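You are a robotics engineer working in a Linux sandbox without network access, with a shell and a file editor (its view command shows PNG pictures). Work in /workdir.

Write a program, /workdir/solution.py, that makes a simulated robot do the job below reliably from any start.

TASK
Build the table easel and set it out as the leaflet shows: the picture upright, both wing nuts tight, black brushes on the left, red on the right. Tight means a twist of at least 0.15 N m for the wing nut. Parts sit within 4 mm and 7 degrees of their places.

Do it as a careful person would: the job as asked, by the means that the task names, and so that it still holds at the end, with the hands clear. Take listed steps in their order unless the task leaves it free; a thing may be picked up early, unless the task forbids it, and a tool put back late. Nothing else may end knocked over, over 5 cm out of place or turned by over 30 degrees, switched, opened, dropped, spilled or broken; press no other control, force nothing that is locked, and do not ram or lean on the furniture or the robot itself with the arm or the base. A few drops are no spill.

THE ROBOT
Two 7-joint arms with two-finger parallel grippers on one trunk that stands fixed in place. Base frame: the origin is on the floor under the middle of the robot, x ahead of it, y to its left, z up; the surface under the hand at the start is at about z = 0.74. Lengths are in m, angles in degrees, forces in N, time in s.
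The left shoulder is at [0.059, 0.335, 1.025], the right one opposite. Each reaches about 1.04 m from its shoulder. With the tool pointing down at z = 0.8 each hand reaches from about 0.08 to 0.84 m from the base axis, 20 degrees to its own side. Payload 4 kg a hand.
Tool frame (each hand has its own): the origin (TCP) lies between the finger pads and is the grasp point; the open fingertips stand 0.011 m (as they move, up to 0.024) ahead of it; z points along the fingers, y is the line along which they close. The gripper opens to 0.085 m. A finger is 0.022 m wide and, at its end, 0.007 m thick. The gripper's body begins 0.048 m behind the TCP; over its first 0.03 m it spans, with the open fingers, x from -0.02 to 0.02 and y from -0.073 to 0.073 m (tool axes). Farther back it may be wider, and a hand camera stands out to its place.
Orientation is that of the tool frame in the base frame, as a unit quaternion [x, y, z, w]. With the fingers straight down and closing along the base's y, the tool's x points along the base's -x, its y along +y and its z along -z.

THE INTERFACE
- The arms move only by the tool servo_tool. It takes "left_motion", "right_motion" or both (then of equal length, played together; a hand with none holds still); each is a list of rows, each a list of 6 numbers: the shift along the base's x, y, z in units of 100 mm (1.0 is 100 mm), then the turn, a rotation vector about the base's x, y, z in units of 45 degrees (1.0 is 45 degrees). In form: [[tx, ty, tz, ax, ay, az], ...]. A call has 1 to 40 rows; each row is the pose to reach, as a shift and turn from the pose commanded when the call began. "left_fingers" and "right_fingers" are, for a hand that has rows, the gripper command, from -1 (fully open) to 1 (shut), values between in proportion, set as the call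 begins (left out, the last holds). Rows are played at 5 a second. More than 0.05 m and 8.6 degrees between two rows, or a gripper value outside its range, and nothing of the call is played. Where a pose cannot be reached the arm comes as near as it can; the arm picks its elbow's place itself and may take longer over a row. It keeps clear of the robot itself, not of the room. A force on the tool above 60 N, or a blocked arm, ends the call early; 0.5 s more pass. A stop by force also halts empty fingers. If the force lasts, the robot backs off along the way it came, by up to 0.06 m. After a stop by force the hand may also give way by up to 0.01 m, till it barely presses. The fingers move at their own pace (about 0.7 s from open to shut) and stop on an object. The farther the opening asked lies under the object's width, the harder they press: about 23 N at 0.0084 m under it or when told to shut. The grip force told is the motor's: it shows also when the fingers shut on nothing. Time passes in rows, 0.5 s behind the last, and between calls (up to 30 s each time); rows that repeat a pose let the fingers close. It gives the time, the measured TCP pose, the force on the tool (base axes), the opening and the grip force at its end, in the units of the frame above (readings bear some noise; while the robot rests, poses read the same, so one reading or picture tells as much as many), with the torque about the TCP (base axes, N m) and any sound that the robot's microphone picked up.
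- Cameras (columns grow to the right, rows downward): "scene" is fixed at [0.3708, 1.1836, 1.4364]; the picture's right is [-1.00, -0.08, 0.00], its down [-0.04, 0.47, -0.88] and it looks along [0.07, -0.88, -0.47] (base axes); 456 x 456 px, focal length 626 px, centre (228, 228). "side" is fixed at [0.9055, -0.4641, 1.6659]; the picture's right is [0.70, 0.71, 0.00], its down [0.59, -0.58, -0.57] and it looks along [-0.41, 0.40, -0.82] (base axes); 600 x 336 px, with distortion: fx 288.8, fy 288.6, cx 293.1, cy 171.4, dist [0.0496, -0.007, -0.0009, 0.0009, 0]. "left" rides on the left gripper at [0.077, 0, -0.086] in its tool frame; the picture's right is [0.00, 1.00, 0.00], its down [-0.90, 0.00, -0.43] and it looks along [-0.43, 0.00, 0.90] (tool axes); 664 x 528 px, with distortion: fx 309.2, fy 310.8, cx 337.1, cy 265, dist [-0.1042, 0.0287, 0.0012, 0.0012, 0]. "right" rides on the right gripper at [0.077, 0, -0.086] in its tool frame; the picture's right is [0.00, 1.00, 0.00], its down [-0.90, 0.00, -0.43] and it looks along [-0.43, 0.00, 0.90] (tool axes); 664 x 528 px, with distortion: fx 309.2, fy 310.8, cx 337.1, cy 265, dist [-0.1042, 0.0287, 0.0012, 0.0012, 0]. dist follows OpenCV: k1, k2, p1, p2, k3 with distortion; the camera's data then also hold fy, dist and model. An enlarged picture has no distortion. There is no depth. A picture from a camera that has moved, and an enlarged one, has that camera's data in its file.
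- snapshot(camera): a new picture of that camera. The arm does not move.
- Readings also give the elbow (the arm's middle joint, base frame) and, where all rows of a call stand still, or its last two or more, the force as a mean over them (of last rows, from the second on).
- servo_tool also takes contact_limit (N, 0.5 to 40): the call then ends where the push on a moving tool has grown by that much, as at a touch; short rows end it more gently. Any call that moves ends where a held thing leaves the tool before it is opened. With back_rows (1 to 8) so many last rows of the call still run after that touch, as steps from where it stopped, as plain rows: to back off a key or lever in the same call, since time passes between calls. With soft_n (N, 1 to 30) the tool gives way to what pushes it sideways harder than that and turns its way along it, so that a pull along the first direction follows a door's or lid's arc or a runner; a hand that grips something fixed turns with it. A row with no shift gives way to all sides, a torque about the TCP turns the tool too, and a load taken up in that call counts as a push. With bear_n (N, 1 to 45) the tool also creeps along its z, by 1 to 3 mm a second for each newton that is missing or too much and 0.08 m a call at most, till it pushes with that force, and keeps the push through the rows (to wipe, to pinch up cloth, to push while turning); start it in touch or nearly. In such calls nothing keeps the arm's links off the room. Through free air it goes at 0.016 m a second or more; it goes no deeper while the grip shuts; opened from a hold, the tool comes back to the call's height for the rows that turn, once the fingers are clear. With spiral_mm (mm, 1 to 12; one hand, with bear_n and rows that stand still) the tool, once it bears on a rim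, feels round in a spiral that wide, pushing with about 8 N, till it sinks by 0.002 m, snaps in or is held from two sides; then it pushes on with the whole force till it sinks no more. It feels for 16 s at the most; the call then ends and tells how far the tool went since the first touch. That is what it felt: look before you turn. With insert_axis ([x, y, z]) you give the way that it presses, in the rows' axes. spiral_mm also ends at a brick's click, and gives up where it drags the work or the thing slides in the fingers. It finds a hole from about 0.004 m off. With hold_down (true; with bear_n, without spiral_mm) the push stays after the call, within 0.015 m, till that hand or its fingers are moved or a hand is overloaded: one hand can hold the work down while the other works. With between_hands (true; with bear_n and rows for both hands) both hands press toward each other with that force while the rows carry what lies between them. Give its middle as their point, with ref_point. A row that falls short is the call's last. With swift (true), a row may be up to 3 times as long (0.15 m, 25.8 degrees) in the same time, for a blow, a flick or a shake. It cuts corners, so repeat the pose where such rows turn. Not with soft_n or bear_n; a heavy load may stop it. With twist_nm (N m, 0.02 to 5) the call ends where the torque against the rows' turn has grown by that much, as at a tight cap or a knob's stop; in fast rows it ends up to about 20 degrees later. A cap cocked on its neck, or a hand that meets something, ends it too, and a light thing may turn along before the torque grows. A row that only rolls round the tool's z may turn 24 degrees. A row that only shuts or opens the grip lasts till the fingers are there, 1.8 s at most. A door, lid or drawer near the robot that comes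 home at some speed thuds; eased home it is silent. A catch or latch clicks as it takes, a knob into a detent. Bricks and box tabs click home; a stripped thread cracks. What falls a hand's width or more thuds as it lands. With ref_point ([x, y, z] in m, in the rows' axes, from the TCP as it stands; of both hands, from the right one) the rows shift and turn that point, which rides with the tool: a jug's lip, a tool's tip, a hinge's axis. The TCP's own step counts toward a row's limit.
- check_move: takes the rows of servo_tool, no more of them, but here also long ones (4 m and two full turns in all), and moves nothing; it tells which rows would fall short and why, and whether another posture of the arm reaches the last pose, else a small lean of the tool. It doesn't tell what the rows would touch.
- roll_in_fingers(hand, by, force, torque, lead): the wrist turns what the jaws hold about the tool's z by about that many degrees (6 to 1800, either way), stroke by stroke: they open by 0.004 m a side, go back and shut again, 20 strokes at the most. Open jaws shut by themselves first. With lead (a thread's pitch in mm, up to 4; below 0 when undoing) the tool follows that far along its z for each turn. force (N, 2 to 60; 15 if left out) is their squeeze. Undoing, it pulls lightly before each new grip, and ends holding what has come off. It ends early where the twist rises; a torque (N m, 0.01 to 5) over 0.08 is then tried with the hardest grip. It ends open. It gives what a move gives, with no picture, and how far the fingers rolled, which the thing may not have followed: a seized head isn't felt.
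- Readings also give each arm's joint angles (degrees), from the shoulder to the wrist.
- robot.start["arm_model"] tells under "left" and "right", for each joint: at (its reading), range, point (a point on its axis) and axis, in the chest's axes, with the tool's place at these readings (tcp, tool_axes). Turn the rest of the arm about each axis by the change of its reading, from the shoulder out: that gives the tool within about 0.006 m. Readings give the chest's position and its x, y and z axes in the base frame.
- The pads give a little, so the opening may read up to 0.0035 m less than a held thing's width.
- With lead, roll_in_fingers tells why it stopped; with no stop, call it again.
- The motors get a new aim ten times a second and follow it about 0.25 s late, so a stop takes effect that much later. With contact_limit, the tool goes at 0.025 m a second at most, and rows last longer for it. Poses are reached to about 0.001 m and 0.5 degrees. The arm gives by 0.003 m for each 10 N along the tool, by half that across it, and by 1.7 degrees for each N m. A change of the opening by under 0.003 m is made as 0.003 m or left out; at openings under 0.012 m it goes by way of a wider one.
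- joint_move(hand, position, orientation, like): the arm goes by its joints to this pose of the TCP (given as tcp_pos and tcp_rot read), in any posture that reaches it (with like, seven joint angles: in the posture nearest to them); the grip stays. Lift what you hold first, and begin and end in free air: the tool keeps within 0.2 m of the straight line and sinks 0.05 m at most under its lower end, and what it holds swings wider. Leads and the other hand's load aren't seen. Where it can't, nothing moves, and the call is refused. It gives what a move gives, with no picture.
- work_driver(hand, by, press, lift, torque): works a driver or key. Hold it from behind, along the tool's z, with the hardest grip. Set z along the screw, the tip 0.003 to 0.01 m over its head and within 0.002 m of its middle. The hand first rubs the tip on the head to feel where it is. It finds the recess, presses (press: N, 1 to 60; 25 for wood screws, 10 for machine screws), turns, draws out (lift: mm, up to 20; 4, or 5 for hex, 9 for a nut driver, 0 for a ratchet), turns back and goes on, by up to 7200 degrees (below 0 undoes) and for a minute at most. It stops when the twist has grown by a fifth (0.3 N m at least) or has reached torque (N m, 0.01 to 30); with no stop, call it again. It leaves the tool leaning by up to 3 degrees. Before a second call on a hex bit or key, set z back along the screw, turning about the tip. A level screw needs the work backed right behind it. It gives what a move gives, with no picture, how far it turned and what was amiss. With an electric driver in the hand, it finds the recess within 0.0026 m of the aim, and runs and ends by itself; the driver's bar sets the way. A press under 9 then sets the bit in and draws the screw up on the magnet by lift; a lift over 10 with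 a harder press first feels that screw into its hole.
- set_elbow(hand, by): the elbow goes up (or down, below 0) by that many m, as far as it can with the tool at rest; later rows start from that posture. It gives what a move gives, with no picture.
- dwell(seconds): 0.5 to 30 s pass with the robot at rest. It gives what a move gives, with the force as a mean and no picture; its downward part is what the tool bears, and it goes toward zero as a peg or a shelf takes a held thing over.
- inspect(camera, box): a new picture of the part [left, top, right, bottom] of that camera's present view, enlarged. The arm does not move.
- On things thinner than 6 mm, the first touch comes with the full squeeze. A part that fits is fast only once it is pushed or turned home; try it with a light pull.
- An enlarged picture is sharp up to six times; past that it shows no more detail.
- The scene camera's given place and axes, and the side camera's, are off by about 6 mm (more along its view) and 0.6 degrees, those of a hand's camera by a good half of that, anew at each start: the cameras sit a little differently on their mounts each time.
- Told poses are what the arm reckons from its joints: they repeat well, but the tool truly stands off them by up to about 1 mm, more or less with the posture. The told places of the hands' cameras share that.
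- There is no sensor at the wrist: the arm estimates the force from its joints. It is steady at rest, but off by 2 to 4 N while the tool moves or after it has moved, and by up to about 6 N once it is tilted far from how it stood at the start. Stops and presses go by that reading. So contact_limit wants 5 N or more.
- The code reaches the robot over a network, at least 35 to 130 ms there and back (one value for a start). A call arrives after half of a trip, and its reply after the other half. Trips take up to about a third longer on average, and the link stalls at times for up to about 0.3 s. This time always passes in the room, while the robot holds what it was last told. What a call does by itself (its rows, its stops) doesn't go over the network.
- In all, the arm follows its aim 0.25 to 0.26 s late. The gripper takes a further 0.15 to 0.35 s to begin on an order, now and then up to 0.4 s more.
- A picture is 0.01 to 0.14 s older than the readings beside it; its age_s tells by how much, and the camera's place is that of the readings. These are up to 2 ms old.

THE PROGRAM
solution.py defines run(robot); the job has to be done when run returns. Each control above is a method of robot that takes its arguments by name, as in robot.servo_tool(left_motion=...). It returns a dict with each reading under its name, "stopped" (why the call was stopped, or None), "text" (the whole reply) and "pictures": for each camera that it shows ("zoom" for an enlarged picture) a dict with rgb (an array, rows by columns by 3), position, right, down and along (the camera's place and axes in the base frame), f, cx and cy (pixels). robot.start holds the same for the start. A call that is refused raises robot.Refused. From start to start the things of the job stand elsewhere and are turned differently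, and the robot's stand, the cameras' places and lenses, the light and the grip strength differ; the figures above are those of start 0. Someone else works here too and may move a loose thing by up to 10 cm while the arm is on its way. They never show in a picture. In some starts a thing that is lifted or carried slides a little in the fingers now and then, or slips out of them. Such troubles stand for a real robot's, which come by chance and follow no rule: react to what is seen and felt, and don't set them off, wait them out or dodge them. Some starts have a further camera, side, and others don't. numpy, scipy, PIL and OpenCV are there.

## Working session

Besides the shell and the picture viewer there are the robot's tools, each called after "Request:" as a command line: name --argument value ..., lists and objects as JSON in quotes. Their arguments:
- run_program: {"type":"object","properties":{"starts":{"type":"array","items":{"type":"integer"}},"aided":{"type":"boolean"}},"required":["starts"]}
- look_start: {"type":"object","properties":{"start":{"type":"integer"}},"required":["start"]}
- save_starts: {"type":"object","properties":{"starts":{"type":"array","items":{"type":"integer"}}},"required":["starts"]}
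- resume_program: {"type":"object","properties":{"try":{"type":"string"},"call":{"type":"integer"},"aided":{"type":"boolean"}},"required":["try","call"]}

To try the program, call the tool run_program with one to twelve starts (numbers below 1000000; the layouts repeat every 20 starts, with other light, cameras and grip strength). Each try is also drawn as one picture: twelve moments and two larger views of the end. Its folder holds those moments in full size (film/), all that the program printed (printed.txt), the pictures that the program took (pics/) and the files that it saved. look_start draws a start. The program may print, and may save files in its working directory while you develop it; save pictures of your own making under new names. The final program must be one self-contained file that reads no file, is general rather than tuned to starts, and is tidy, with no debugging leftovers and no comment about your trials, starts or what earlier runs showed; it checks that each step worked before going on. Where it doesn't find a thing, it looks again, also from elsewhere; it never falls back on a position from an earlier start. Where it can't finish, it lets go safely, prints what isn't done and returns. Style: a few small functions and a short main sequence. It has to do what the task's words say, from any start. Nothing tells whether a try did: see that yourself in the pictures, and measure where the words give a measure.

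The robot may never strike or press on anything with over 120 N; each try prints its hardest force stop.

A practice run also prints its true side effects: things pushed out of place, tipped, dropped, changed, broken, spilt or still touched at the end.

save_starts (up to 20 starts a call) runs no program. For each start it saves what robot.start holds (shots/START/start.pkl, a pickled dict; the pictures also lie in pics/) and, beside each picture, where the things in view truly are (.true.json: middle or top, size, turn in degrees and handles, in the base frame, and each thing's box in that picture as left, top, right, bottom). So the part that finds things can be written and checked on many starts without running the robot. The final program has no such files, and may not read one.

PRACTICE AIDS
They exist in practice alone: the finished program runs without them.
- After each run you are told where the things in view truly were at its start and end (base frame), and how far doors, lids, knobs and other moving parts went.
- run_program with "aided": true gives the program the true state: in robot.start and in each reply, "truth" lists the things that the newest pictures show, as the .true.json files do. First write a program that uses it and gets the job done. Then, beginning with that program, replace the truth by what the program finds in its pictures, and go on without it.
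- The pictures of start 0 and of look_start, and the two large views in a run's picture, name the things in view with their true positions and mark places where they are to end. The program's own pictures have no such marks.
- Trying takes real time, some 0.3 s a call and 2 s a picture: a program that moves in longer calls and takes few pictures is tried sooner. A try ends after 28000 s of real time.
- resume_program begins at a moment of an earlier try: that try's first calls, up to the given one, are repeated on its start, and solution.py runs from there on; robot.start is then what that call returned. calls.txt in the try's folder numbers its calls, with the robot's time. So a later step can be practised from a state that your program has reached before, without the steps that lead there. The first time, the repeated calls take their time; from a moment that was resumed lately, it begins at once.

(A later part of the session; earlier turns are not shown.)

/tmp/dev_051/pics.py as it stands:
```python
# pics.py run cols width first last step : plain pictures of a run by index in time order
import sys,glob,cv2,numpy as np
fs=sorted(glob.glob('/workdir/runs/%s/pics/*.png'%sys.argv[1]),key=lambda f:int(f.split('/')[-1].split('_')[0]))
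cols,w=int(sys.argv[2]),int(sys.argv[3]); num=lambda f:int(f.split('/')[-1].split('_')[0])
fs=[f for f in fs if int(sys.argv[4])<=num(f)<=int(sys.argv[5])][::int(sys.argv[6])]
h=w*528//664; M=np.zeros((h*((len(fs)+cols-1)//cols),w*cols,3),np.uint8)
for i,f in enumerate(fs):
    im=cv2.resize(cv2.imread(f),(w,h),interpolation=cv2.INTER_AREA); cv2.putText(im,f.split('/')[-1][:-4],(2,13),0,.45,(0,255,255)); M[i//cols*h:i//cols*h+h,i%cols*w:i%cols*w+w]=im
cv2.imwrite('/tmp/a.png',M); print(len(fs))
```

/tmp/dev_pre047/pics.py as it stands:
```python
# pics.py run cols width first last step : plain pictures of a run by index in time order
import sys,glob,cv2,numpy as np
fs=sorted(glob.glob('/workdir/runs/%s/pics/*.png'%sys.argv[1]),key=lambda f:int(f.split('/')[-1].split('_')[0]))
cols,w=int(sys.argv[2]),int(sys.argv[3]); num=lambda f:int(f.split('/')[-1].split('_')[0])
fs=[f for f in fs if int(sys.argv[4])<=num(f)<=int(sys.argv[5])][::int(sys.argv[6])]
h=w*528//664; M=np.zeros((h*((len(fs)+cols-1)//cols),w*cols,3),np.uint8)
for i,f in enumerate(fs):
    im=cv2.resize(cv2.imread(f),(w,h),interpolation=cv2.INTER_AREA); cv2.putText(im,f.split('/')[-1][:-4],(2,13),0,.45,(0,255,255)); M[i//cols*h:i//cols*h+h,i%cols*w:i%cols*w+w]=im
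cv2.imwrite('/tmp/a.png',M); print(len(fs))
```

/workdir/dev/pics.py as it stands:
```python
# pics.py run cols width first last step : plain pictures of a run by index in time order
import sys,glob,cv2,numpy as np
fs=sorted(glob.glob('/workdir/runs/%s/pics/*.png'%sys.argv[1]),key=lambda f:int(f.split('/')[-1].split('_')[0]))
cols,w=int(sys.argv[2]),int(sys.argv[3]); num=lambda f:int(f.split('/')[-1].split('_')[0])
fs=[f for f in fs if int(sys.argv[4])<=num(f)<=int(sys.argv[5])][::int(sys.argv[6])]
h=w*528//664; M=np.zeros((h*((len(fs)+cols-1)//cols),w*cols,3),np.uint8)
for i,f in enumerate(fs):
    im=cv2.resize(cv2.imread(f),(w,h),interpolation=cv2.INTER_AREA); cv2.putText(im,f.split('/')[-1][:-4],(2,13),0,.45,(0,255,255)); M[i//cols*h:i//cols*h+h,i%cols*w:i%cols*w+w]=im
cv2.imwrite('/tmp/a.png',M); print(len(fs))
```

```bash
cd /workdir; ls runs/051_start169/pics/*.png | sed 's/.*\///' | sort -n | awk 'NR>=100 && NR<=170' | tr '\n' ' '; python3 dev/pics.py 051_start169 5 300 100 140 1
```

```text
450_zoom.png 458_zoom.png 461_zoom.png 468_zoom.png 471_zoom.png 474_zoom.png 477_left.png 478_left.png 480_left.png 482_left.png 485_zoom.png 487_zoom.png 490_zoom.png 492_zoom.png 500_zoom.png 508_zoom.png 515_zoom.png 523_zoom.png 526_left.png 527_left.png 529_left.png 531_left.png 534_zoom.png 541_zoom.png 546_zoom.png 554_zoom.png 558_zoom.png 566_zoom.png 569_zoom.png 576_zoom.png 579_left.png 580_left.png 582_left.png 584_left.png 587_zoom.png 589_zoom.png 592_zoom.png 595_zoom.png 598_zoom.png 600_zoom.png 603_zoom.png 610_zoom.png 613_left.png 614_left.png 616_left.png 618_left.png 621_zoom.png 623_zoom.png 631_zoom.png 633_zoom.png 640_zoom.png 642_zoom.png 645_zoom.png 647_zoom.png 650_left.png 651_left.png 654_left.png 656_left.png 659_zoom.png 661_zoom.png 664_zoom.png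 666_zoom.png 669_zoom.png 676_zoom.png 679_zoom.png 681_zoom.png 685_left.png 686_left.png 688_left.png 690_left.png 693_zoom.png 8
```

```bash
cd /workdir; cat dev/i_handling.py
```

```text
# ----------------------------------------------------------------------------------------------
# Taking a part and putting it in its seat
# ----------------------------------------------------------------------------------------------
PECKS = 1.3 * np.array([(0, 0), (1, 0), (-1, 0), (0, 0), (0, 1), (0, -1), (2, 0), (-2, 0), (1, 1), (0, 0), (-1, -1), (1, -1),
                        (-1, 1), (0, 2), (0, -2), (0, 0), (3, 0), (-3, 0)])     # in mm: along the line of sight, and across it


def touch_floor(hand, pose):
    """Lowers the fingertips till the floor holds them back. Gives the pose at the height where it does."""
    for depth in (4, 5.5, 7, 8.5):
        hand.go(moved(pose, -depth * MM * Z), step=1.5 * MM)
        if hand.felt[2, 3] - hand.pose[2, 3] > 1.6 * MM:
            break
    trace('floor', depth, (place_of(hand.felt) - place_of(pose)) * 1000, hand.force)
    return moved(pose, (hand.felt[2, 3] - pose[2, 3]) * Z)


def grasp(hand, part, grip, then):
    """Shuts the fingers on the part with that grip, if it can in a posture that serves for the poses in then too."""
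    hand.other.park()
    hand.fingers(grip.open)
    ready, *later = taking(part, grip)
    hand.mind_surroundings()
    alone, both = (hand.chain.effort([ready, *later, *more], hand.joints) for more in ([], then))
    part.failed.append(grip.pose)
    hand.travel(ready, later + then * bool(both < alone + 3))
    view = hand.look(np.r_[corners_of(part.boxes), around(shift(*part.middle), 0.02)])
    enough = 0.45 if part.kind == 'base' else 0.6 + CHANCE.get(part.kind, 0) * (2.2 if len(part.failed) == 1 else 1)
    if see_lying(hand.bench, part, view) < enough:
        part.failed[-1] = np.eye(4)
        raise Lost(part)
    part.lay, taken = part.pose, part.pose @ grip.pose
    hand.aim(taken @ shift(z=-0.03))
    if hand.creep(taken @ at(z=-3 * grip.grounded), taken[:3, 2], 0.005, 8) > 2.5 * MM:
        trace('met something')
        raise Lost(part)
    if grip.grounded:
        taken = touch_floor(hand, taken)
        hand.go(taken)
        for opening in (22, 18.5, 15) if part.kind == 'washer' else ():     # in steps, lest a finger ride over it
            hand.fingers(opening * MM)
    hand.fingers(0)
    trace('gripped', hand.opening * 1000, grip.width * 1000, hand.force)
    off = inv(hand.felt) @ taken
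    hold = shift(*place_of(off) * (1, 0, 1)) @ ry(turn_of(off)[1]) @ inv(grip.pose)
    if hand.has_rolled(part, grip.width) and not grip.blind:
        hand.catch(part, moved(hold, 9 * MM * hand.felt[2, :3]), grip.width)
    if not (2 * MM if grip.blind else grip.width - 3.5 * MM) < hand.opening < grip.width + 2.5 * MM:
        hand.fingers(max(grip.open, hand.opening + 0.006))
        raise Lost(part)
    hand.pick_up(part, hold, grip.blind)


def take(hand, part, grip, then):
    """Grasps the part and lifts it. One that has often failed to come is slid elsewhere instead."""
    if len(part.failed) % 4 == 3:
        push(hand.bench, part)
    grasp(hand, part, grip, then)
    lifted = moved(hand.pose, HANDLING[part.kind].lift * Z)
    hand.go(lifted, step=0.008)
    height = corners_of(part.boxes)[:, 2].min()
    see_held(hand)
    part.failed.pop()
    if corners_of(part.boxes)[:, 2].min() < height - 5 * MM:
        hand.go(moved(lifted, (height - corners_of(part.boxes)[:, 2].min()) * Z), step=0.008)


def push(bench, part):
    """Slides a part that cannot be taken where it lies: from behind it, or with the fingertips on top of it."""
    _, hand, opening, poses, after = plan_push(bench, part, bool(part.failed))
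    part.failed.append(np.eye(4))
    if not hand:
        raise Lost(part)
    hand.other.park()
    hand.fingers(opening or 0)
    hand.travel(poses[0], poses[1:])
    if hand.creep(poses[1], poses[1][:3, 2], 0.005, 8) < 4 * MM:
        if opening is None:
            bearing = {'bear_n': 7, 'insert_axis': [0, 0, -1]}
            hand.follow([poses[2]] * 10, **bearing)
            hand.go(moved(hand.pose, place_of(poses[-1]) - place_of(poses[2])), step=0.004, **bearing)
            trace('dragged', place_of(hand.felt) * 1000, place_of(poses[-1]) * 1000, hand.force)
        else:
            hand.go(*poses[2:], step=0.005, contact_limit=12)
        part.pose = part.lay = moved(after, (place_of(hand.felt) - place_of(poses[-1])) * (1, 1, 0))
        hand.go(moved(hand.felt, place_of(poses[1]) - place_of(poses[2])))
    hand.back_off(0.04)
    raise Lost(part)


def draw_near(bench):
    """Slides the base a little toward the robot."""
    base = bench.base
    things = np.concatenate([bench.screens(base), bench.clutter])
    ways = [-distance * rz(yaw)[:3, 0] for distance in (0.042, 0.03, 0.018) for yaw in (0, -20, 20, -40, 40)]
    goals = [Goal(moved(base.pose, way), hover=0, cost=100 * (0.042 + way[0])) for way in ways
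             if all(clearance(moved(base.pose, share * way) @ base.shape.boxes, things) > 6 * MM for share in (0.33, 0.67, 1))]
    _, hand, grip, goal = plan(bench, base, lambda grip: goals)
    if hand:
        way = place_of(goal.pose) - place_of(base.pose)
        grasp(hand, base, grip, [goal.pose @ grip.pose])
        hand.load = None
        hand.go(moved(hand.pose, way), step=0.004, contact_limit=30)
        base.pose = hand.felt @ hand.hold
        hand.let_go()
        hand.back_off(0.04)
        find_easel(hand)


def bring(hand, goal):
    """Takes the load toward its goal and stops in free air; by a new way if it has slid."""
    for _ in range(3):
        poses = placing(goal, hand.grip)
        hand.travel(poses[0], poses[1:], short=True)
        if not see_held(hand):
            return
    raise Trouble(f'the {hand.load.kind} keeps sliding')


def step_aside(hand, mouth, distance):
    """Takes the load a step aside, to where the camera sees the most of what lies round the mouth of its seat."""
    gap, things, shape = hand.gap_finder(), hand.bench.screens(*hand.bench.built), shape_of(hand.bench.built, mouth, 2 * distance)
    carried = np.concatenate([gripper_boxes(round(hand.opening, 3))[:11], hand.hold @ hand.load.shape.boxes])
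    least = min(gap(hand.pose) - MM, 0.008)

    def merit(pose):
        hand.lens.told = pose @ CAMERA
        seen = len(hand.lens.contour(shape, mouth, np.concatenate([things, pose @ carried]))[0])
        return seen / np.linalg.norm(place_of(hand.lens.told) - place_of(mouth)) ** 2

    steps = [moved(hand.pose, distance * rz(hand.yaw + angle)[:3, 0] + 0.012 * Z) for angle in range(0, 360, 45)]
    for pose in sorted(steps, key=merit, reverse=True):
        clear = all(gap(other) > least for other in line(hand.pose, pose, 0.008))
        if clear and hand.chain.track(hand.joints, [pose])[1][0] < np.inf:
            trace('aside', place_of(inv(hand.pose) @ pose) * 1000)
            return hand.go(pose, step=0.012)


def line_up(hand, seat, turned):
    """Finds the seat from where the load hovers and from a step aside, and brings the load up to it. Gives its goal."""
    bench, how = hand.bench, HANDLING[hand.load.kind]
    goal = how.goal(seat_of(bench, seat), turned)
    hover, mouth = placing(goal, hand.grip)[0], goal.short(goal.depth)
    hand.go(hover, step=0.012)
    views = [hand.look_past_load()]
    step_aside(hand, mouth, how.peek)
    see_held(hand)
    views.append(hand.look_past_load(np.r_[corners_of(mouth @ hand.load.shape.boxes), around(mouth, 1.25 * how.peek)]))
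    if see_easel(bench, *views) < 0.4:
        raise Trouble('the easel is not where it was')
    see_group(bench, views, bench.built, mouth, (0.5, 0.5, 0.5, 0.04, 0.04, 0.3), radius=0.085)
    if hand.load.kind in ON_STUD:
        see_stud(bench, views[1], seat)
    goal = how.goal(seat_of(bench, seat), turned)
    hand.go(placing(goal, hand.grip)[0], step=0.012)
    hand.go(goal.short(goal.depth + 6 * MM) @ inv(hand.hold), step=0.006)
    trace('lined', inv(mouth) @ goal.short(goal.depth))
    return goal


def way_left(hand, goal):
    return (place_of(goal.pose) - place_of(hand.load.pose)) @ goal.way


def feed(hand, goal, short, step, limit):
    """Moves the load toward its goal till that much is left or it is held up. Gives the way that is left."""
    left = short + hand.creep(goal.short(short) @ inv(hand.hold), goal.way, step, limit)
    trace('feed', left * 1000, inv(goal.pose) @ hand.load.pose)
    return left


def feel_stud(hand, goal):
    """Touches the screw's tip with the load's rim, right by a finger, and corrects the goal along the line of sight."""
    aside = copy.copy(goal)
    aside.pose = moved(goal.pose, 3.8 * MM * hand.felt[:3, 1])
    hand.go(aside.short(goal.depth + 4 * MM) @ inv(hand.hold), step=0.002)
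    higher = feed(hand, aside, goal.depth - 7 * MM, 0.7 * MM, 6) - goal.depth
    hand.go(aside.short(goal.depth + higher + 3 * MM) @ inv(hand.hold), step=0.002)
    sight = place_of(hand.felt @ CAMERA) - place_of(goal.short(goal.depth))
    trace('tip', higher * 1000)
    if higher > -3 * MM:
        goal.pose = moved(goal.pose, -sight * higher / (sight @ goal.way))


def shove(hand, pose, way, limit):
    """Pushes the tool along the way to the pose with up to limit N, making up for the arm's give. Then it eases off."""
    calm, trim = hand.force, np.zeros(3)
    give = hand.chain.give(hand.joints, way)
    for _ in range(40):
        error = place_of(pose) - place_of(hand.felt)
        left, push = error @ way, (calm - hand.force) @ way
        if left < 0.3 * MM or push > limit:
            break
        trim += 0.3 * (error - left * way)
        ahead = (place_of(hand.pose) - place_of(pose)) @ way + min(left + 1.5 * MM, 3 * MM)
        if hand.go(moved(pose, ahead * way + trim + (give - (give @ way) * way) * (push + 2) * (push > 1.5)), step=2 * MM):
            raise Trouble('the push was stopped')
    trace('shove', left * 1000, push, (error - left * way) * 1000, calm - hand.force - push * way)
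    hand.go(hand.felt, step=3 * MM)
    return left


def has_entered(hand, goal):
    """Tries the mouth of the seat with the load."""
    if hand.load.kind == 'peg':
        left = shove(hand, goal.short(13 * MM) @ inv(hand.hold), goal.way, 18)
        see_held(hand)
        return left < 3 * MM and way_left(hand, goal) < 18 * MM
    inside = max(goal.depth - 11 * MM, goal.drop)
    feed(hand, goal, inside, 0.7 * MM, 6)
    if hand.load.kind not in ON_STUD:
        see_held(hand)
    return way_left(hand, goal) < inside + 2.5 * MM and apart(goal.pose, hand.load.pose)[1] < 2.5


def enter(hand, seat, turned):
    """Gets the load into the mouth of its seat, pecking round where it should be if need be. Gives its goal."""
    for count, peck in enumerate(PECKS):
        if count % 6 == {'picture': 1, 'ledge': 3, 'clamp bar': 3, 'head rail': 3}.get(hand.load.kind):
            look_across(hand.other, hand)
        if count % 3 == 0:
            seen = line_up(hand, seat, turned)
            if hand.load.kind in ON_STUD:
                feel_stud(hand, seen)
            aside = unit(np.cross(seen.way, place_of(seen.short(seen.depth)) - place_of(hand.felt @ CAMERA)))
        goal = copy.copy(seen)
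        goal.pose = moved(seen.pose, peck @ [np.cross(aside, seen.way), aside] * MM)
        hand.aim(goal.short(goal.depth + 3 * MM) @ inv(hand.hold))
        trace('peck', count)
        if has_entered(hand, goal):
            return goal
        hand.go(moved(hand.felt, (way_left(hand, goal) - goal.depth - 4 * MM) * goal.way), step=0.003)
        if hand.load.kind in ON_STUD:
            see_held(hand)
    raise Trouble(f'the {hand.load.kind} did not enter its seat')


def slide_home(hand, goal):
    """Takes a load that has entered its seat the rest of the way, a piece at a time, and keeps it straight."""
    for _ in range(7):
        if way_left(hand, goal) < goal.drop + 7 * MM:
            return feed(hand, goal, goal.drop or -3 * MM, 0.7 * MM, 5)
        feed(hand, goal, max(way_left(hand, goal) - 0.045, goal.drop + 4 * MM), 3 * MM, 8)
        see_held(hand)
    raise Trouble(f'the {hand.load.kind} stuck on its way')


def press_peg_home(hand, seat):
    """Pushes on the peg's head with the leading edge of the shut fingertips, till it meets the upright."""
    home = seat_of(hand.bench, seat)
    way, slant = home[:3, 0], shift(*carry(home, -0.016 * X) - place_of(hand.pose)) @ hand.pose
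    pushing = slant @ at(11, 0, -finger_tip(0) + 1)
    hand.go(moved(hand.pose, -0.02 * way), step=0.008)
    hand.go(moved(pushing, -0.027 * way), step=0.008)
    hand.fingers(0)
    for limit in (25, 38):
        if shove(hand, moved(pushing, 6 * MM * way), way, limit) < 6.5 * MM:
            break
    hand.go(moved(hand.pose, -0.008 * way))
    hand.fingers(0.03)


def tamp(bench, home):
    """Rubs a washer that may hang askew on the tip of its screw with the shut fingertips, till it drops to its seat."""
    hand, up = nearest_hand(bench, place_of(home)), home[:3, 2]
    hand.fingers(0)
    hand.travel_to_easiest([home @ at(z=50) @ pointing(yaw, tilt) @ at(-4 * np.sign(tilt), 0, -finger_tip(0))
                            for tilt in (0, -8, 8, -16, 16) for yaw in ROUND], lambda goal: 20 * (1 + goal[:3, 2] @ up))
    above = hand.pose
    hand.aim(moved(above, -0.028 * up))
    hand.go(moved(above, -0.036 * up), step=0.002)
    hand.follow([hand.pose] * 3, bear_n=4, spiral_mm=4, insert_axis=(-up).tolist())
    hand.go(above, step=0.008)


def hold_upright(hand, busy):
    """Takes an upright by its screw and presses it down, so that the base cannot slide. Gives the upright."""
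    hand.fingers(0.024)
    hand.mind_surroundings()
    for _, upright, grip in ways_to_hold(hand, busy, 100)[:6]:
        route = hand.best_route(upright.pose @ at(z=55) @ grip, [upright.pose @ grip])
        if route:
            break
    else:
        trace('hold', hand.side, np.inf)
        raise Trouble('there is no room to hold the easel')
    trace('hold', hand.side, _, upright.seat[1, 3], grip)
    hand.drive(*route)
    see_easel(hand.bench, hand.look())
    hand.go(upright.pose @ at(z=30) @ grip, upright.pose @ at(z=4) @ grip, step=0.008)
    hand.fingers(0)
    hand.follow([hand.pose] * 8, bear_n=34, hold_down=True, insert_axis=(-upright.pose[:3, 2]).tolist())
    trace('holding', hand.opening * 1000, hand.force, inv(upright.pose) @ hand.felt @ inv(grip))
    return upright


def leave_upright(hand, upright):
    """Takes the spring out of the arm before the fingers open, lest they plunge, and lifts them off the screw."""
    up = upright.pose[:3, 2]
    for _ in range(8):
        if hand.force @ up > 4:
            hand.go(moved(hand.pose, max(2, 0.4 * hand.force @ up) * MM * up))
    trace('unloaded', hand.force @ up, inv(upright.pose) @ hand.felt)
    hand.pose = hand.felt
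    hand.fingers(0.032)
    hand.go(moved(hand.pose, 0.055 * up), step=0.01)
    hand.settle()


def seat_peg(hand, seat, turned):
    """Sets the peg into its hole and presses it home, while the other hand holds the easel."""
    upright = hold_upright(hand.other, placing(HANDLING['peg'].goal(seat_of(hand.bench, seat), turned), hand.grip))
    try:
        enter(hand, seat, turned)
        hand.let_go()
        press_peg_home(hand, seat)
    finally:
        leave_upright(hand.other, upright)


def put_in(hand, seat, turned):
    """Takes the load to its seat and leaves it there. If that does not work, it draws the load back."""
    bench, part, how = hand.bench, hand.load, HANDLING[hand.load.kind]
    hand.misses += 0.25
    bring(hand, how.goal(seat_of(bench, seat), turned))
    if see_easel(bench, hand.look_past_load()) < 0.4:
        find_easel(hand)
        bring(hand, how.goal(seat_of(bench, seat), turned))
    goal = how.goal(seat_of(bench, seat), turned)
    hand.go(placing(goal, hand.grip)[0], step=0.015)
    checkpoint(hand.bench, 'hover ' + part.kind)
    try:
        if part.kind == 'nut':
            start_thread(hand, enter(hand, seat, turned))
        elif part.kind == 'peg':
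            seat_peg(hand, seat, turned)
        else:
            slide_home(hand, enter(hand, seat, turned))
            hand.let_go()
    except Trouble:
        hand.misses += 0.75
        if hand.load:
            back = max(0, goal.depth + goal.hover - way_left(hand, goal))
            hand.go(moved(hand.felt, -back * goal.way), step=0.004, contact_limit=15)
        raise
    hand.back_off(0.04)
    part.seat = seat
    if part.kind != 'nut':
        part.pose = seat_of(bench, seat) @ (np.eye(4) if part.kind == 'picture' else turned)


def set_down(hand, goal):
    """Leaves the load at a free place."""
    part = hand.load
    bring(hand, goal)
    hand.go(placing(goal, hand.grip)[0], step=0.015)
    feed(hand, goal, 0, 2 * MM, 5)
    hand.let_go()
    hand.back_off(0.04)
    part.pose = part.lay = goal.pose if goal.turned is None else goal.turned
    part.failed = []
```

```bash
cd /workdir; python3 dev/pics.py 051_start169 5 300 330 445 1; cp /tmp/a.png /tmp/a1.png
```

```text
26
```

View /tmp/a1.png

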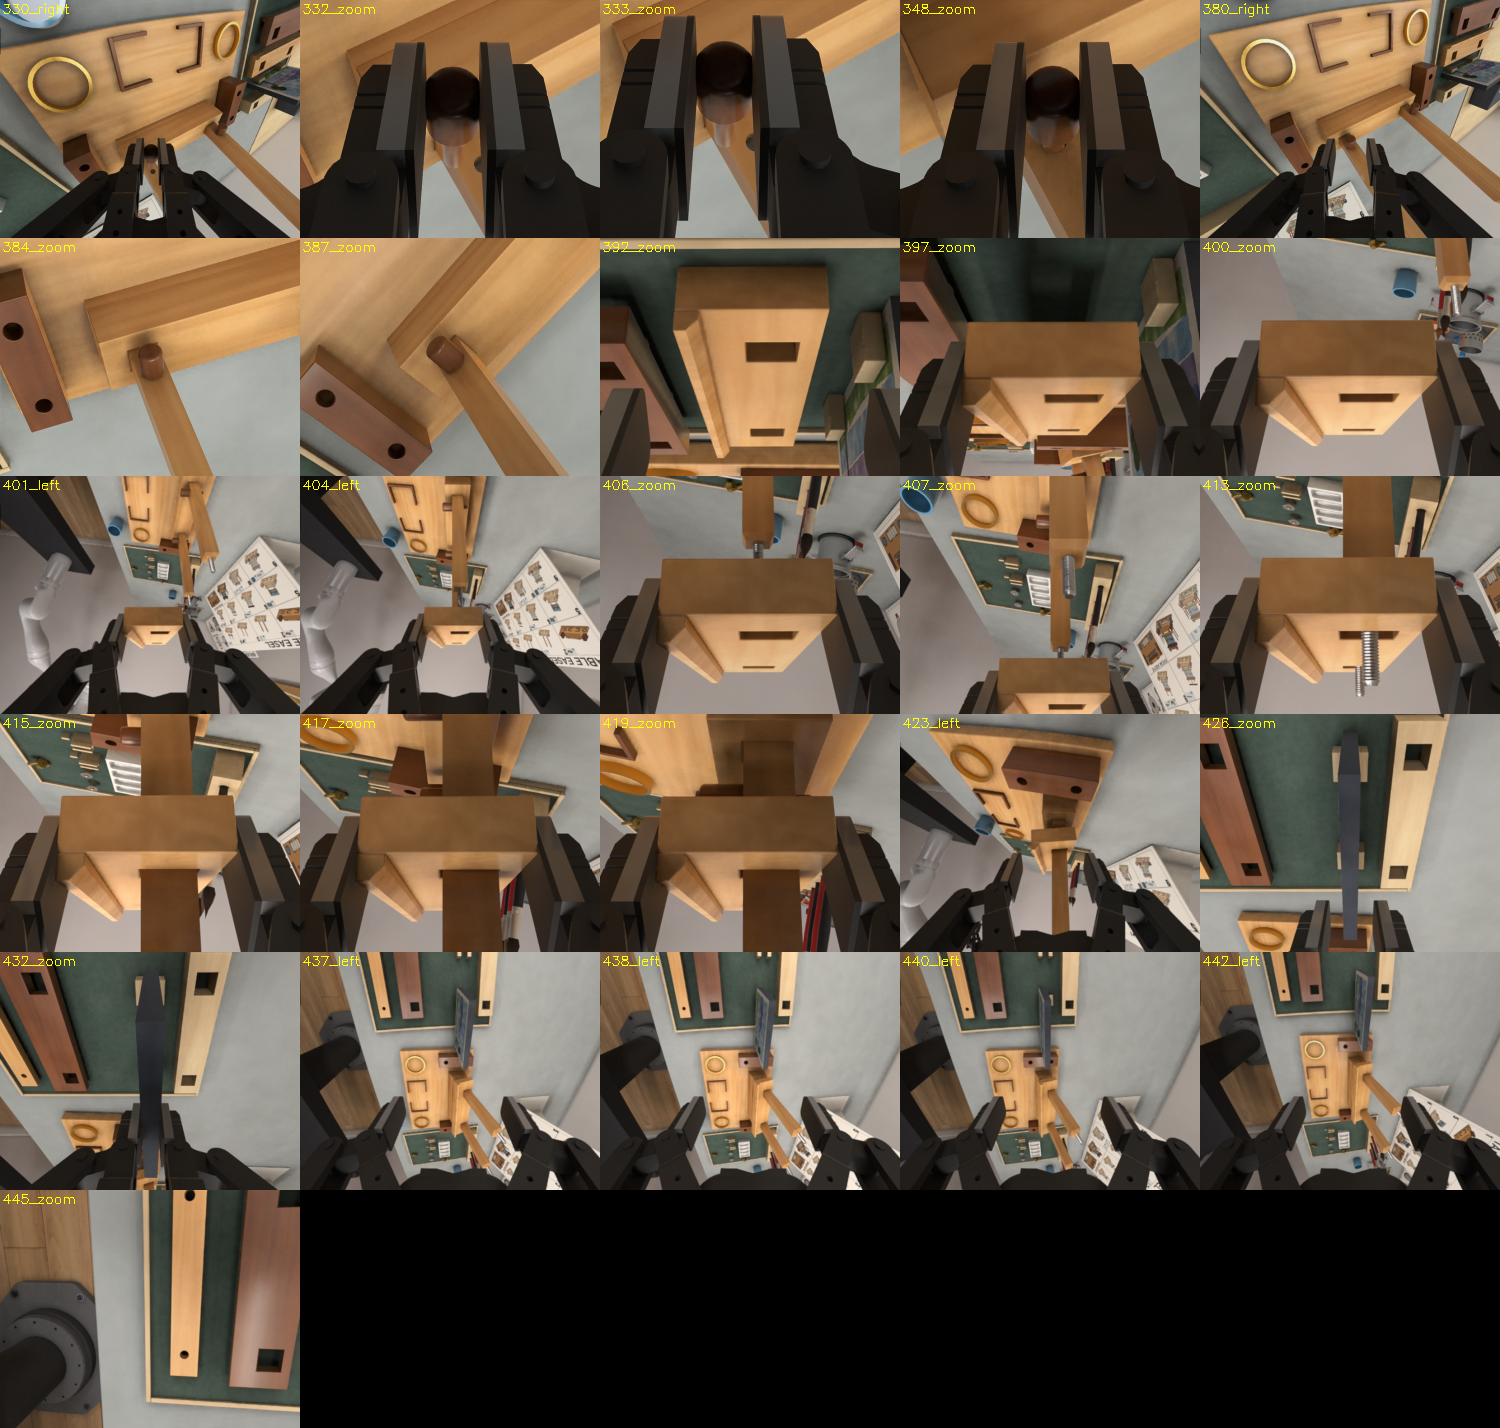

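```bash
cd /workdir; cat dev/k_job.py
```

```text
# ----------------------------------------------------------------------------------------------
# The job
# ----------------------------------------------------------------------------------------------
PATIENCE = 45       # how many moves a step may take
FAR = 0.545         # with the base farther ahead than this, the arms barely reach down on the wing nuts

# The leaflet's steps: the kind of part, its colour, and its seat in the base's frame.
STEPS = [
    ('upright', None, FOOT @ at(0, -60)), ('upright', None, FOOT @ at(0, 60)),
    ('peg', None, FOOT @ at(-9, 60, 50)), ('peg', None, FOOT @ at(-9, -60, 50)),
    ('ledge', None, FOOT @ at(-7, 0, 57)), ('picture', None, FOOT @ at(-15.5, 0, 73)),
    ('clamp bar', None, FOOT @ at(-7, 0, 178)), ('head rail', None, FOOT @ at(0, 0, 205)),
    ('washer', None, FOOT @ at(0, 60, 215)), ('washer', None, FOOT @ at(0, -60, 215)),
    ('nut', None, FOOT @ at(0, 60, 217)), ('nut', None, FOOT @ at(0, -60, 217)),
    ('palette', None, at(-64.2, 0, 18.4)), ('pot', None, at(-62.2, 112.2, 18.4)), ('pot', None, at(-62.2, -112.2, 18.4)),
    ('brush', 'black', at(72, 128.2, 18.4)), ('brush', 'black', at(18, 128.2, 18.4)),
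    ('brush', 'red', at(72, -128.2, 18.4)), ('brush', 'red', at(18, -128.2, 18.4)),
]


def bring_within_reach(bench):
    """Draws a base that stands far off nearer, for the sake of the wing nuts. The job can go on without."""
    if bench.base.pose[0, 3] > FAR:
        with contextlib.suppress(Trouble):
            draw_near(bench)
        free_hands(bench)


def loose_parts(bench, kind, colour):
    """The parts of that kind that are still to be built in. If none is known, one is searched for."""
    parts = [part for part in bench.all(kind) if part.seat is None and part.colour == colour]
    if not parts:
        near = bench.all('small tray')[0] if kind in LOOSE else bench.base
        parts = [Part(kind, find(bench, kind, place_of(near.pose), bench.strays))]
        parts[0].colour = colour
        bench.add(parts[0])
    return parts


def refind(bench, part, seat):
    """Looks for a part that slipped or has been moved: in its seat, where it lay, and then round where it was last."""
    last, part.fast = part.middle, False
    bench.parts.append(part)
    if seat is not None:
        home = seat_of(bench, seat)
        if np.linalg.norm(np.cross(place_of(part.pose) - place_of(home), home[:3, :3] @ HANDLING[part.kind].way)) < 0.012:
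            part.pose, part.seat = home @ at(z=4 * (part.kind == 'nut')), seat
            if part.kind == 'washer':
                tamp(bench, home)
            if is_at_seat(bench, part):
                return
    part.pose, part.seat, enough = part.lay, None, PLAIN + CHANCE.get(part.kind, 0)
    if np.linalg.norm((part.middle - last)[:2]) < 0.06:
        if see_lying(bench, part, view_of(bench, part)) > enough or follow_tray(bench, part):
            return
    bench.parts.remove(part)
    near, support = np.array([*last[:2], TABLE]), 0
    if FOOTPRINTS[part.kind][1] < 100:
        with contextlib.suppress(Trouble):
            pose, support = examine(bench, part.kind, shift(*near))
    part.pose = pose if support > PLAIN else find(bench, part.kind, near)
    part.lay, part.failed = part.pose, part.failed * bool(apart(part.pose, part.lay)[0] < 0.01)
    bench.add(part)


def in_the_way(bench, part, seat):
    """A loose pot or nut without which the part could go to the seat, or None."""
    for other in [other for other in bench.parts if other.kind in LOOSE and other.seat is None and other is not part]:
        bench.parts.remove(other)
        hand = plan_seat(bench, part, seat_of(bench, seat))[1]
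        bench.parts.append(other)
        if hand:
            return other
    return None


def set_aside(bench, part, seat, holder):
    """Sets a part down elsewhere: if it is wanted for a seat, in a handier way for that."""
    _, hand, grip, goal = plan_rest(bench, part, seat if seat is None else seat_of(bench, seat), holder)
    if not (hand or holder):
        if part.kind == 'picture':
            raise Missing('the picture lies where no hand can take it')
        return push(bench, part)
    if not hand:
        _, hand, grip, goal = plan_release(bench, holder)
    if not hand:
        raise Trouble(f'there is no place within reach for the {part.kind}')
    if not holder:
        take(hand, part, grip, placing(goal, grip))
    set_down(hand, goal)
    checkpoint(bench, 'set down ' + part.kind)


def move_part(bench, parts, seat, holder):
    """Puts one of the parts in the seat or, if no grip serves for that, sets it or what hinders it aside."""
    plans = [(plan_seat(bench, part, seat_of(bench, seat), holder), part) for part in parts]
    (_, hand, grip, goal), part = min(plans, key=lambda option: option[0][0])
    if hand and not (holder and holder.misses > 1):
        if not holder:
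            take(hand, part, grip, placing(goal, grip))
        return put_in(hand, seat, goal.turned)
    hindrance = None if holder else in_the_way(bench, part, seat)
    return set_aside(bench, hindrance, None, None) if hindrance else set_aside(bench, part, seat, holder)


def make_fast(bench, part):
    """Tightens a nut. Any other part is checked by eye: from where the hand is or, in doubt, from two sides."""
    hand = min(bench.hands.values(), key=lambda hand: np.linalg.norm(place_of(hand.felt) - part.middle))
    if part.kind == 'nut':
        run_down(bench, part, hand)
    elif not (part.kind != 'picture' and plainly_sits(bench, part, hand.look()) or is_at_seat(bench, part)):
        raise Lost(part)
    part.fast = part.seat is not None
    checkpoint(bench, 'done ' + part.kind)


def advance(bench, kind, colour, seat):
    """Does the next thing that one of the leaflet's steps needs."""
    holder = next((hand for hand in bench.hands.values() if hand.load), None)
    if holder:
        see_held(holder)
        if holder.load.kind == kind:
            move_part(bench, [holder.load], seat, holder)
        else:
            set_aside(bench, holder.load, None, holder)
    elif bench.lost:
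        part = bench.lost.pop()
        refind(bench, part, seat if part.kind == kind else None)
    elif bench.seated(seat):
        make_fast(bench, bench.seated(seat))
    else:
        move_part(bench, loose_parts(bench, kind, colour), seat, None)


def free_hands(bench):
    """After a trouble: draws the hands back from whatever they are near."""
    for hand in bench.hands.values():
        hand.pose = hand.felt
        if hand.gap_finder()(hand.pose) < ROOM - 5 * MM:
            if hand.load:
                hand.go(moved(hand.pose, 0.015 * Z), step=0.005, contact_limit=12)
            else:
                hand.fingers(max(hand.opening, 0.024))
                hand.back_off(0.04)


def untangle(bench):
    """Parks the hands in whichever order works, at the last through strained postures too."""
    for bearable, hand in itertools.product((BEARABLE, 2 * BEARABLE, np.inf), bench.hands.values()):
        hand.bearable = bearable
        try:
            with contextlib.suppress(Cramped):
                hand.park()
        finally:
            hand.bearable = BEARABLE


def is_done(bench, seat):
    return bool(bench.seated(seat)) and bench.seated(seat).fast


def do_step(bench, kind, colour, seat):
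    """Works on one of the leaflet's steps till it is done."""
    troubles, shaken = [], False
    for _ in range(PATIENCE):
        if is_done(bench, seat):
            return
        try:
            if shaken:
                shaken = False
                free_hands(bench)
                if isinstance(troubles[-1], Cramped):
                    untangle(bench)
            advance(bench, kind, colour, seat)
        except Trouble as trouble:
            trace('TROUBLE', kind, trouble)
            troubles, shaken = troubles + [trouble], True
            if sum(isinstance(other, Missing) for other in troubles) > 2:
                raise
            if isinstance(trouble, Lost) and trouble.part in bench.parts:
                bench.parts.remove(trouble.part)
                bench.lost.append(trouble.part)
            checkpoint(bench, 'trouble')
    raise troubles[-1] if troubles else Trouble(f'the {kind} could not be brought to its seat')


def look_over(bench):
    """Checks once more the parts that merely stand in their seats, and puts back any that has left it."""
    for kind, colour, seat in sorted(STEPS, key=lambda step: step[2][1, 3]):
        if kind in ('palette', 'pot', 'brush'):
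            bench.seated(seat).fast = False
            do_step(bench, kind, colour, seat)
    picture = bench.all('picture')[0]
    seat, seen = picture.seat, is_at_seat(bench, picture)
    picture.seat, picture.fast = seat, seen and abs((inv(seat_of(bench, seat)) @ picture.pose)[1, 3]) < 4 * MM
    if not picture.fast:
        raise Trouble('the picture has shifted under the clamp bar')


def stand_clear(hand):
    """Sets down what the hand may still hold, and takes it away from the work."""
    bench = hand.bench
    for _ in range(3):
        try:
            free_hands(bench)
            if hand.load:
                lowered = Goal(moved(hand.load.pose, (TABLE - corners_of(hand.load.boxes)[:, 2].min()) * Z))
                goal = plan(bench, hand.load, rest_goals(bench, hand.load), hand)[3] or plan_release(bench, hand)[3]
                set_down(hand, goal or lowered)
            return hand.park()
        except Trouble as trouble:
            print(f'The {hand.side} hand: {trouble}.')
            with contextlib.suppress(Trouble):
                untangle(bench)


def run(robot):
    bench = Bench(robot)
    try:
        find_kit(bench)
        bring_within_reach(bench)
        for step in STEPS:
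            do_step(bench, *step)
        look_over(bench)
    except Trouble as trouble:
        print(f'Stopped: {trouble}. Not done:', ', '.join(kind for kind, _, seat in STEPS if not is_done(bench, seat)))
    for hand in bench.hands.values():
        stand_clear(hand)
```

```bash
cd /workdir; python3 - <<'E'
import cv2,numpy as np
a=cv2.imread('runs/051_start169/pics/437_left.png'); b=cv2.imread('runs/051_start169/film/11_3411s.png'); print(b.shape)
a=cv2.resize(a[0:400,200:560],None,fx=2,fy=2)
h,w=b.shape[:2]
b=cv2.resize(b[int(h*.4):int(h*.85),int(w*.1):int(w*.55)],(800,800),interpolation=cv2.INTER_CUBIC)
cv2.imwrite('/tmp/a.png',np.hstack([a,b]))
E
cat dev/f_survey.py
```

```text
(400, 640, 3)


# ----------------------------------------------------------------------------------------------
# Finding things
# ----------------------------------------------------------------------------------------------
SURE = 0.64         # the least support with which a part counts as seen
PLAIN = 0.75        # and with which there is no need to look further
CELL = 0.002
CELLS = np.stack(np.meshgrid(np.arange(0.1, 1.05, CELL), np.arange(-0.8, 0.8, CELL), [0.0], indexing='ij'), -1)[:, :, 0]


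def top_view(view, height):
    """The view's colours at the cells of a level plane, the table's grey as 1, and which cells it shows."""
    points = CELLS + height * Z
    pixels = view.project(points)
    colours = view.sample(view.rgb, pixels).astype(np.float32) + 4
    shown = view.inside(pixels) & ~hidden_cells(view, height, view.screens)
    return colours / view.grey, shown


def hidden_cells(view, height, boxes):
    """The cells of a level plane that the boxes hide from the view."""
    eye, mask = place_of(view.pose), np.zeros(CELLS.shape[:2], np.uint8)
    for corners in corners_of(boxes).reshape(-1, 8, 3):
        if height < corners[:, 2].max() and corners[:, 2].min() < eye[2]:
            cast = eye + (corners - eye) * (eye[2] - height) / np.clip(eye[2] - corners[:, 2:], 0.005, eye[2] - height)
            cv2.fillConvexPoly(mask, cv2.convexHull(np.round((cast - CELLS[0, 0])[:, 1::-1] / CELL).astype(np.int32)), 1)
    return mask > 0


def is_wood(colours):
    return colours[..., 0] > 1.28 * colours[..., 2]


def is_felt(colours):
    return (colours[..., 1] > 1.05 * colours[..., 0]) & (colours[..., 1] > 0.95 * colours[..., 2]) & (colours[..., 0] < 0.6)


def vote(views, height, test):
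    """For each cell, the share of the views that show it which find the test true."""
    tops = [top_view(view, height) for view in views]
    return sum(shown & test(colours) for colours, shown in tops) / np.maximum(1, sum(shown for _, shown in tops))


def rectangles(votes, size, band, yaws, count):
    """Where rectangles lie that have the votes in a band inside their outline and none outside, the best first."""
    offsets = np.stack(np.meshgrid(*[np.arange(-110, 111) * CELL] * 2, [0.0], indexing='ij'), -1)[:, :, 0]
    scores = []
    for yaw in yaws:
        over = (np.abs(carry(rz(-yaw), offsets))[..., :2] - np.array(size) / 2).max(axis=2)
        inner, border = (over < 0) & (over > -band), (over >= 0) & (over < 0.014)
        kernel = inner / inner.sum() - border / border.sum()
        scores.append(cv2.filter2D(np.float32(votes), -1, kernel, borderType=cv2.BORDER_CONSTANT))
    best, turns, found = np.max(scores, axis=0), np.argmax(scores, axis=0), []
    while len(found) < count and best.max() > 0.02:
        cell = np.unravel_index(best.argmax(), best.shape)
        found.append(shift(*CELLS[cell] + TABLE * Z) @ rz(yaws[turns[cell]]))
        trace('  rectangle', found[-1], best.max())
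        best[np.linalg.norm(CELLS - CELLS[cell], axis=2) < max(0.025, 0.4 * max(size))] = 0
    return found


def locate(views, shape, guess, reach, turning, screens=NO_BOXES):
    """A shape that lies flat within reach mm and turning degrees of the guess: its pose and the views' support."""
    step = max(1.0, reach / 8)
    changes = grid((reach, step), (reach, step), None, None, None, (turning, step * 0.6))
    pose, _ = search(views, shape, guess, changes, step, screens)
    return refine(views, shape, pose, (step * 2, step * 2, 0.3, 0.05, 0.05, step), (step + 1, 2, 1, 0.7), screens)


def find_base(bench, views):
    """The base is the wooden rectangle that has its edges."""
    guesses = rectangles(vote(views, 0.76, is_wood), (0.2, 0.3), 0.1, range(-40, 41, 2), 3)
    changes = grid((21, 3), (21, 3), None, None, None, (4, 2))
    fits = [search([view], SHAPES['base'], guess, changes, 3) for guess in guesses for view in views]
    if not fits:
        raise Trouble('the base was not found')
    trace('bases', np.array([fit[1] for fit in fits]))
    bench.parts.append(Part('base', max(fits, key=lambda fit: fit[1])[0]))


def calibrate(hand):
    """Finds how the hand's camera sits on its mount, from its fingers and from views of the base all round."""
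    base, views, places = hand.bench.base, [], []
    first, way = hand.yaw, np.sign(hand.joints[6])
    for yaw, distance, leans in ((140, 0.32, (10, 25, -5)), (80, 0.26, (30, 15, 0)), (20, 0.3, (15, 30, 0))):
        views.append(hand.go_and_look(carry(base.pose, (0, 0, 0.03)), distance, first + way * (yaw + np.array([0, 25])), leans))
        pose, _ = search(views[-1:], base.shape, base.pose, grid((22, 2), (22, 2), (8, 8), None, None, (3, 1.5)), 2)
        places.append(place_of(refine(views[-1:], base.shape, pose, (4, 4, 8, 0.3, 0.3, 2), (4, 3, 2, 1))[0]))
    terms = np.concatenate([np.c_[np.eye(3)[:, :2], -view.pose[:3, :3]] for view in views])
    solution = np.linalg.lstsq(terms, np.concatenate(places - base.pose[2, 3] * Z), rcond=None)[0]
    hand.mount[:3] += solution[2:] / MM
    guess = shift(*solution[:2], base.pose[2, 3]) @ rz(yaw_of(pose))
    base.pose, support = refine(views, base.shape, guess, (3, 3, 0.3, 0.02, 0.02, 2), (3, 2, 1.5, 1, 0.7),
                                fingers=pad_shape(hand.opening))
    trace('calibrate', hand.side, hand.mount, base.pose, support)
    if support < 0.5:
        raise Trouble('the base does not look as it should')
    return views


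def fit_tray(view, shape, guess, changes, blur):
    """The pose of a tray with its parts that has made one of the changes from the guess, and the view's support."""
    guesses = candidates([view], shape, guess, changes, blur, count=5)
    return max((locate([view], shape, pose, 6, 2) for pose, _ in guesses), key=lambda fit: fit[1])


def find_tray(bench, hand, kind, middle, views):
    """The tray on that hand's side of the base, and the parts packed in it."""
    beside = (CELLS[..., 1] - bench.base.pose[1, 3]) * SIDES[hand.side] > 0.2
    full = Shape().include(SHAPES[kind], np.eye(4))
    for name, place in PACKED[kind]:
        full.include(SHAPES[name], place)
    for guess in rectangles(vote(views, 0.748, is_felt) * beside, (0.26, 0.22), 0.02, range(-40, 41, 2), 2):
        view = hand.go_and_look(place_of(guess), 0.42)
        pose, support = fit_tray(view, full, guess @ at(-middle), grid((78, 3), (15, 3), None, None, None, (4, 2)), 2.5)
        trace(kind, pose, support)
        if support > 0.5:
            bench.parts += [Part(kind, pose)] + [Part(name, pose @ place) for name, place in PACKED[kind]]
            return view
    raise Trouble(f'the {kind} was not found')


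def points_of(scans):
    """The points that the scans show on and above the table."""
    points = np.concatenate([stereo(top, views[0], *others) for views in scans for others in (views[1:], views[:0:-1])
                             for top in range(-2 * BAND, 2 * BAND, BAND)])
    return points[((points[:, :3] > (0.14, -0.8, TABLE - 0.012)) & (points[:, :3] < (1.05, 0.8, 1.05))).all(axis=1)]


def chroma_match(kind, colours):
    """From 0 to 1, how well each colour suits the kind of part."""
    if kind not in CHROMAS:
        return np.ones(len(colours))
    return np.exp(-0.5 * ((-np.diff(np.log(colours)) - CHROMAS[kind]) ** 2).sum(axis=1) / 0.13 ** 2)


def leads(bench, kind, points, near, count):
    """Places where points of the part's colour make a patch of about its size, with nothing tall on it."""
    def tally(weights):
        cells = [np.append(values, values[-1] + CELL) - CELL / 2 for values in (CELLS[:, 0, 0], CELLS[0, :, 1])]
        return np.histogram2d(points[:, 0], points[:, 1], cells, weights=weights)[0]
    low, gaps = points[:, 2] < TABLE + 0.075, bench.distances(points)
    weights = low * np.clip(gaps / 0.012 - 0.25, 0, 1) ** 2 * (0.06 + chroma_match(kind, points[:, 3:]))
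    votes = np.minimum(cv2.GaussianBlur(tally(weights), (0, 0), 1.5), 1)
    tall = cv2.blur(tally(~low * (gaps > 0.015) * 1.0), (35, 35))
    votes /= 1 + 3 * tall + (np.linalg.norm((CELLS - near)[..., :2], axis=2) / 0.5) ** 2
    width, length = FOOTPRINTS[kind]
    return rectangles(votes, np.array([width + 8, length + 8]) * MM, 0.02, range(0, 180, 6 if length > 100 else 45), count)


def bedded(bench, frame, length):
    """The frame raised and sloped so that a thing of that length along its y lies on whatever is there."""
    steps = np.linspace(-0.5, 0.5, 30) * length * MM
    heights = bench.floor(carry(frame, np.outer(steps, Y))) - frame[2, 3]
    slopes = (heights[15:, None] - heights[:15]) / (steps[15:, None] - steps[:15])
    middles = heights[:15] - slopes * steps[:15]
    return frame @ shift(z=middles.max()) @ rx(np.degrees(np.arctan(slopes.flat[middles.argmax()])))


def recognise(bench, kind, lead, views):
    """The pose in which the part, lying in any way about the lead, suits the views best, and their support."""
    shape, screens, length = SHAPES[kind], bench.screens(), FOOTPRINTS[kind][1]
    if length > 100:
        frames = [bedded(bench, lead, length) @ rz(yaw) for yaw in (0, 180)]
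        if kind == 'picture':       # its outline does not tell its face from its back, but a fall does not spin it round
            frames = [max(frames, key=lambda frame: frame[1, 1])]
        changes, blur = grid((14, 2), (34, 2), None, None, None, (8, 2)), 2.0
        rocks = grid((6, 2), None, (8, 2), None, (24, 4))
    else:
        floors = np.unique(np.round(bench.floor(around(lead, 0.012)), 3))
        frames = [moved(lead, (floor - TABLE) * Z) @ rz(yaw) for floor in floors for yaw in range(0, 360, 15)]
        changes, blur = grid((13.5, 1.5), (13.5, 1.5)), 1.3
        rocks = grid((3, 1.5), (3, 1.5), (4, 2), (20, 10), (20, 10))
    guesses = [(*search(views[:1], shape, frame @ rest, inv(rest) @ changes @ rest, blur, screens), index)
               for index, rest in enumerate(RESTS[kind]) for frame in frames]
    guesses = [guess for index in range(len(RESTS[kind]))
               for guess in sorted(guesses, key=lambda guess: -guess[1] * (guess[2] == index))[:3]]
    spread = np.repeat((3, min(10, 400 / length)), 3)
    fits = [(*refine(views, shape, pose, spread, (4, 3, 2, 1.5, 1, 0.7), screens), index) for pose, _, index in guesses]
    fits = sorted(fits, key=lambda fit: 0.01 * fit[2] - fit[1])[:3]
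    fits += [(*refine(views, shape, guess, spread, (2, 1, 0.7), screens), index) for pose, _, index in fits
             for guess, _ in candidates(views, shape, pose, inv(RESTS[kind][index]) @ rocks @ RESTS[kind][index], 1.2, screens)]
    fits = sorted(fits, key=lambda fit: 0.01 * fit[2] - fit[1])[:4]
    return max(((pose, credit(bench, kind, pose, views) - 0.02 * bool(index)) for pose, _, index in fits), key=lambda fit: fit[1])


def credit(bench, kind, pose, views):
    """The support for a part at the pose, each view by itself, less where it has the wrong colour or has misled before."""
    shape, screens, supports, colours = SHAPES[kind], bench.screens(), [], []
    for view in views:
        pixels = view.project(carry(pose, view.contour(shape, pose, screens)[0]))
        if len(pixels) > 24:
            inner = view.sample(view.rgb, 0.85 * pixels + 0.15 * pixels.mean(axis=0))
            colours.append(chroma_match(kind, (inner + 4.0) / view.grey).mean())
            supports.append(refine([view], shape, pose, np.repeat((1, 100 / FOOTPRINTS[kind][1]), 3), (1.5, 1, 0.7), screens)[1])
    trace('recognise', kind, pose, np.array(supports), np.array(colours), clearance(pose @ shape.boxes, np.concatenate([screens, bench.table])) * 1000)
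    if not supports or clearance(pose @ shape.boxes, np.concatenate([screens, bench.table])) < -4 * MM:
        return 0.0
    misled = sum(other == kind and np.linalg.norm(place - place_of(pose)) < 0.02 for other, place in bench.finds)
    return np.mean(supports) - CHANCE.get(kind, 0) - 0.1 * (max(colours) < HUES.get(kind, 0.08)) - 0.03 * min(misled, 3)


def nearest_hand(bench, place):
    """The hand on that side, made ready for a look: the other one parked, and its fingers opened where they have room."""
    hand = bench.hands['left' if place[1] > 0 else 'right']
    hand.other.park()
    if clearance(hand.pose @ gripper_boxes(FULL_OPENING), bench.things()) < 0:
        hand.park()
    hand.fingers(FULL_OPENING)
    return hand


def examine(bench, kind, lead):
    """Looks closely at a lead from two sides. Gives the pose that suits the part best there, and its support."""
    hand, radius = nearest_hand(bench, place_of(lead)), FOOTPRINTS[kind][1] * MM / 2 + 0.02
    views = [hand.go_and_look(place_of(lead), 0.27 + radius / 2, points=around(lead, radius))]
    views.append(hand.go_and_look(place_of(lead), 0.27 + radius / 2, points=around(lead, radius), unlike=views[0]))
    return recognise(bench, kind, lead, views)


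def find(bench, kind, near, points=None, scans=13):
    """Finds a part that the bench does not know of: among the points, else in new scans ever farther from near."""
    places = [np.array([x, y, TABLE]) for x in (0.35, 0.55, 0.75) for y in (-0.5, -0.2, 0.1, 0.4)]
    places = [near] + sorted(places, key=lambda place: np.linalg.norm(place - near))
    tried, best = [], (None, SURE)
    for place in [None] * (points is not None) + places[:scans]:
        with contextlib.suppress(Trouble):
            if place is not None:
                hand = nearest_hand(bench, place)
                hand.go_and_look(place, 0.4)
                points = points_of([hand.scan()])
            for lead in leads(bench, kind, points, near, 4):
                if best[1] < PLAIN and sum(apart(lead, other)[0] < 0.015 for other in tried) < 2:
                    tried.append(lead)
                    best = max(best, examine(bench, kind, lead), key=lambda fit: fit[1])
        if best[0] is not None:
            bench.finds.append((kind, place_of(best[0])))
            return best[0]
    raise Missing(f'the {kind} was not found')


def survey(bench, aside):
    """Finds all the parts, and whatever else stands about, with the hands that far out to the sides."""
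    scans, bench.parts = [], []
    for side, hand in bench.hands.items():
        hand.other.park()
        hand.mount[:] = 0
        for ahead, tilt in ((0.35, 0), (0.57, 12)):
            hand.travel_to_easiest([shift(ahead, aside * SIDES[side], 1.15) @ pointing(yaw, tilt) for yaw in (0, -15, 15)])
            scans.append(hand.scan())
    bench.note(points_of(scans))
    views = [views[0] for views in scans]
    find_base(bench, views)
    for side, kind, middle in (('left', 'wood tray', -35), ('right', 'small tray', -23)):
        bench.hands[side].other.park()
        views += calibrate(bench.hands[side])
        views.append(find_tray(bench, bench.hands[side], kind, middle, views))
        check_packed(bench, kind, views[-1])
    bench.note(points_of(scans))
    for kind in sorted(2 * LOOSE, reverse=True):
        with contextlib.suppress(Missing):
            bench.add(Part(kind, find(bench, kind, place_of(bench.all('small tray')[0].pose), bench.strays, scans=0)))


def find_kit(bench):
    """Surveys the table, and again from other places if that fails."""
    for aside in (0.24, 0.14, 0.34):
        try:
            return survey(bench, aside)
        except Trouble as trouble:
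            trace('SURVEY', trouble)
            failure = trouble
    raise failure


def check_packed(bench, kind, view):
    """Keeps those of a tray's parts that the view shows in their places."""
    for part in bench.parts[-len(PACKED[kind]):]:
        support = refine([view], part.shape, part.pose, (2, 2, 0.4, 0.4, 0.4, 1.5), screens=bench.screens(part))[1]
        trace('packed', part.kind, support)
        if part.kind == 'brush':
            handle = carry(part.pose, np.outer(np.arange(50, 105, 5) * MM, Z))
            colour = np.median(view.sample(view.rgb, view.project(handle)), axis=0)
            part.colour = 'red' if colour[0] > 1.4 * colour[1] + 10 else 'black'
            trace(part.colour, colour)
        if support < 0.3:
            bench.parts.remove(part)
```

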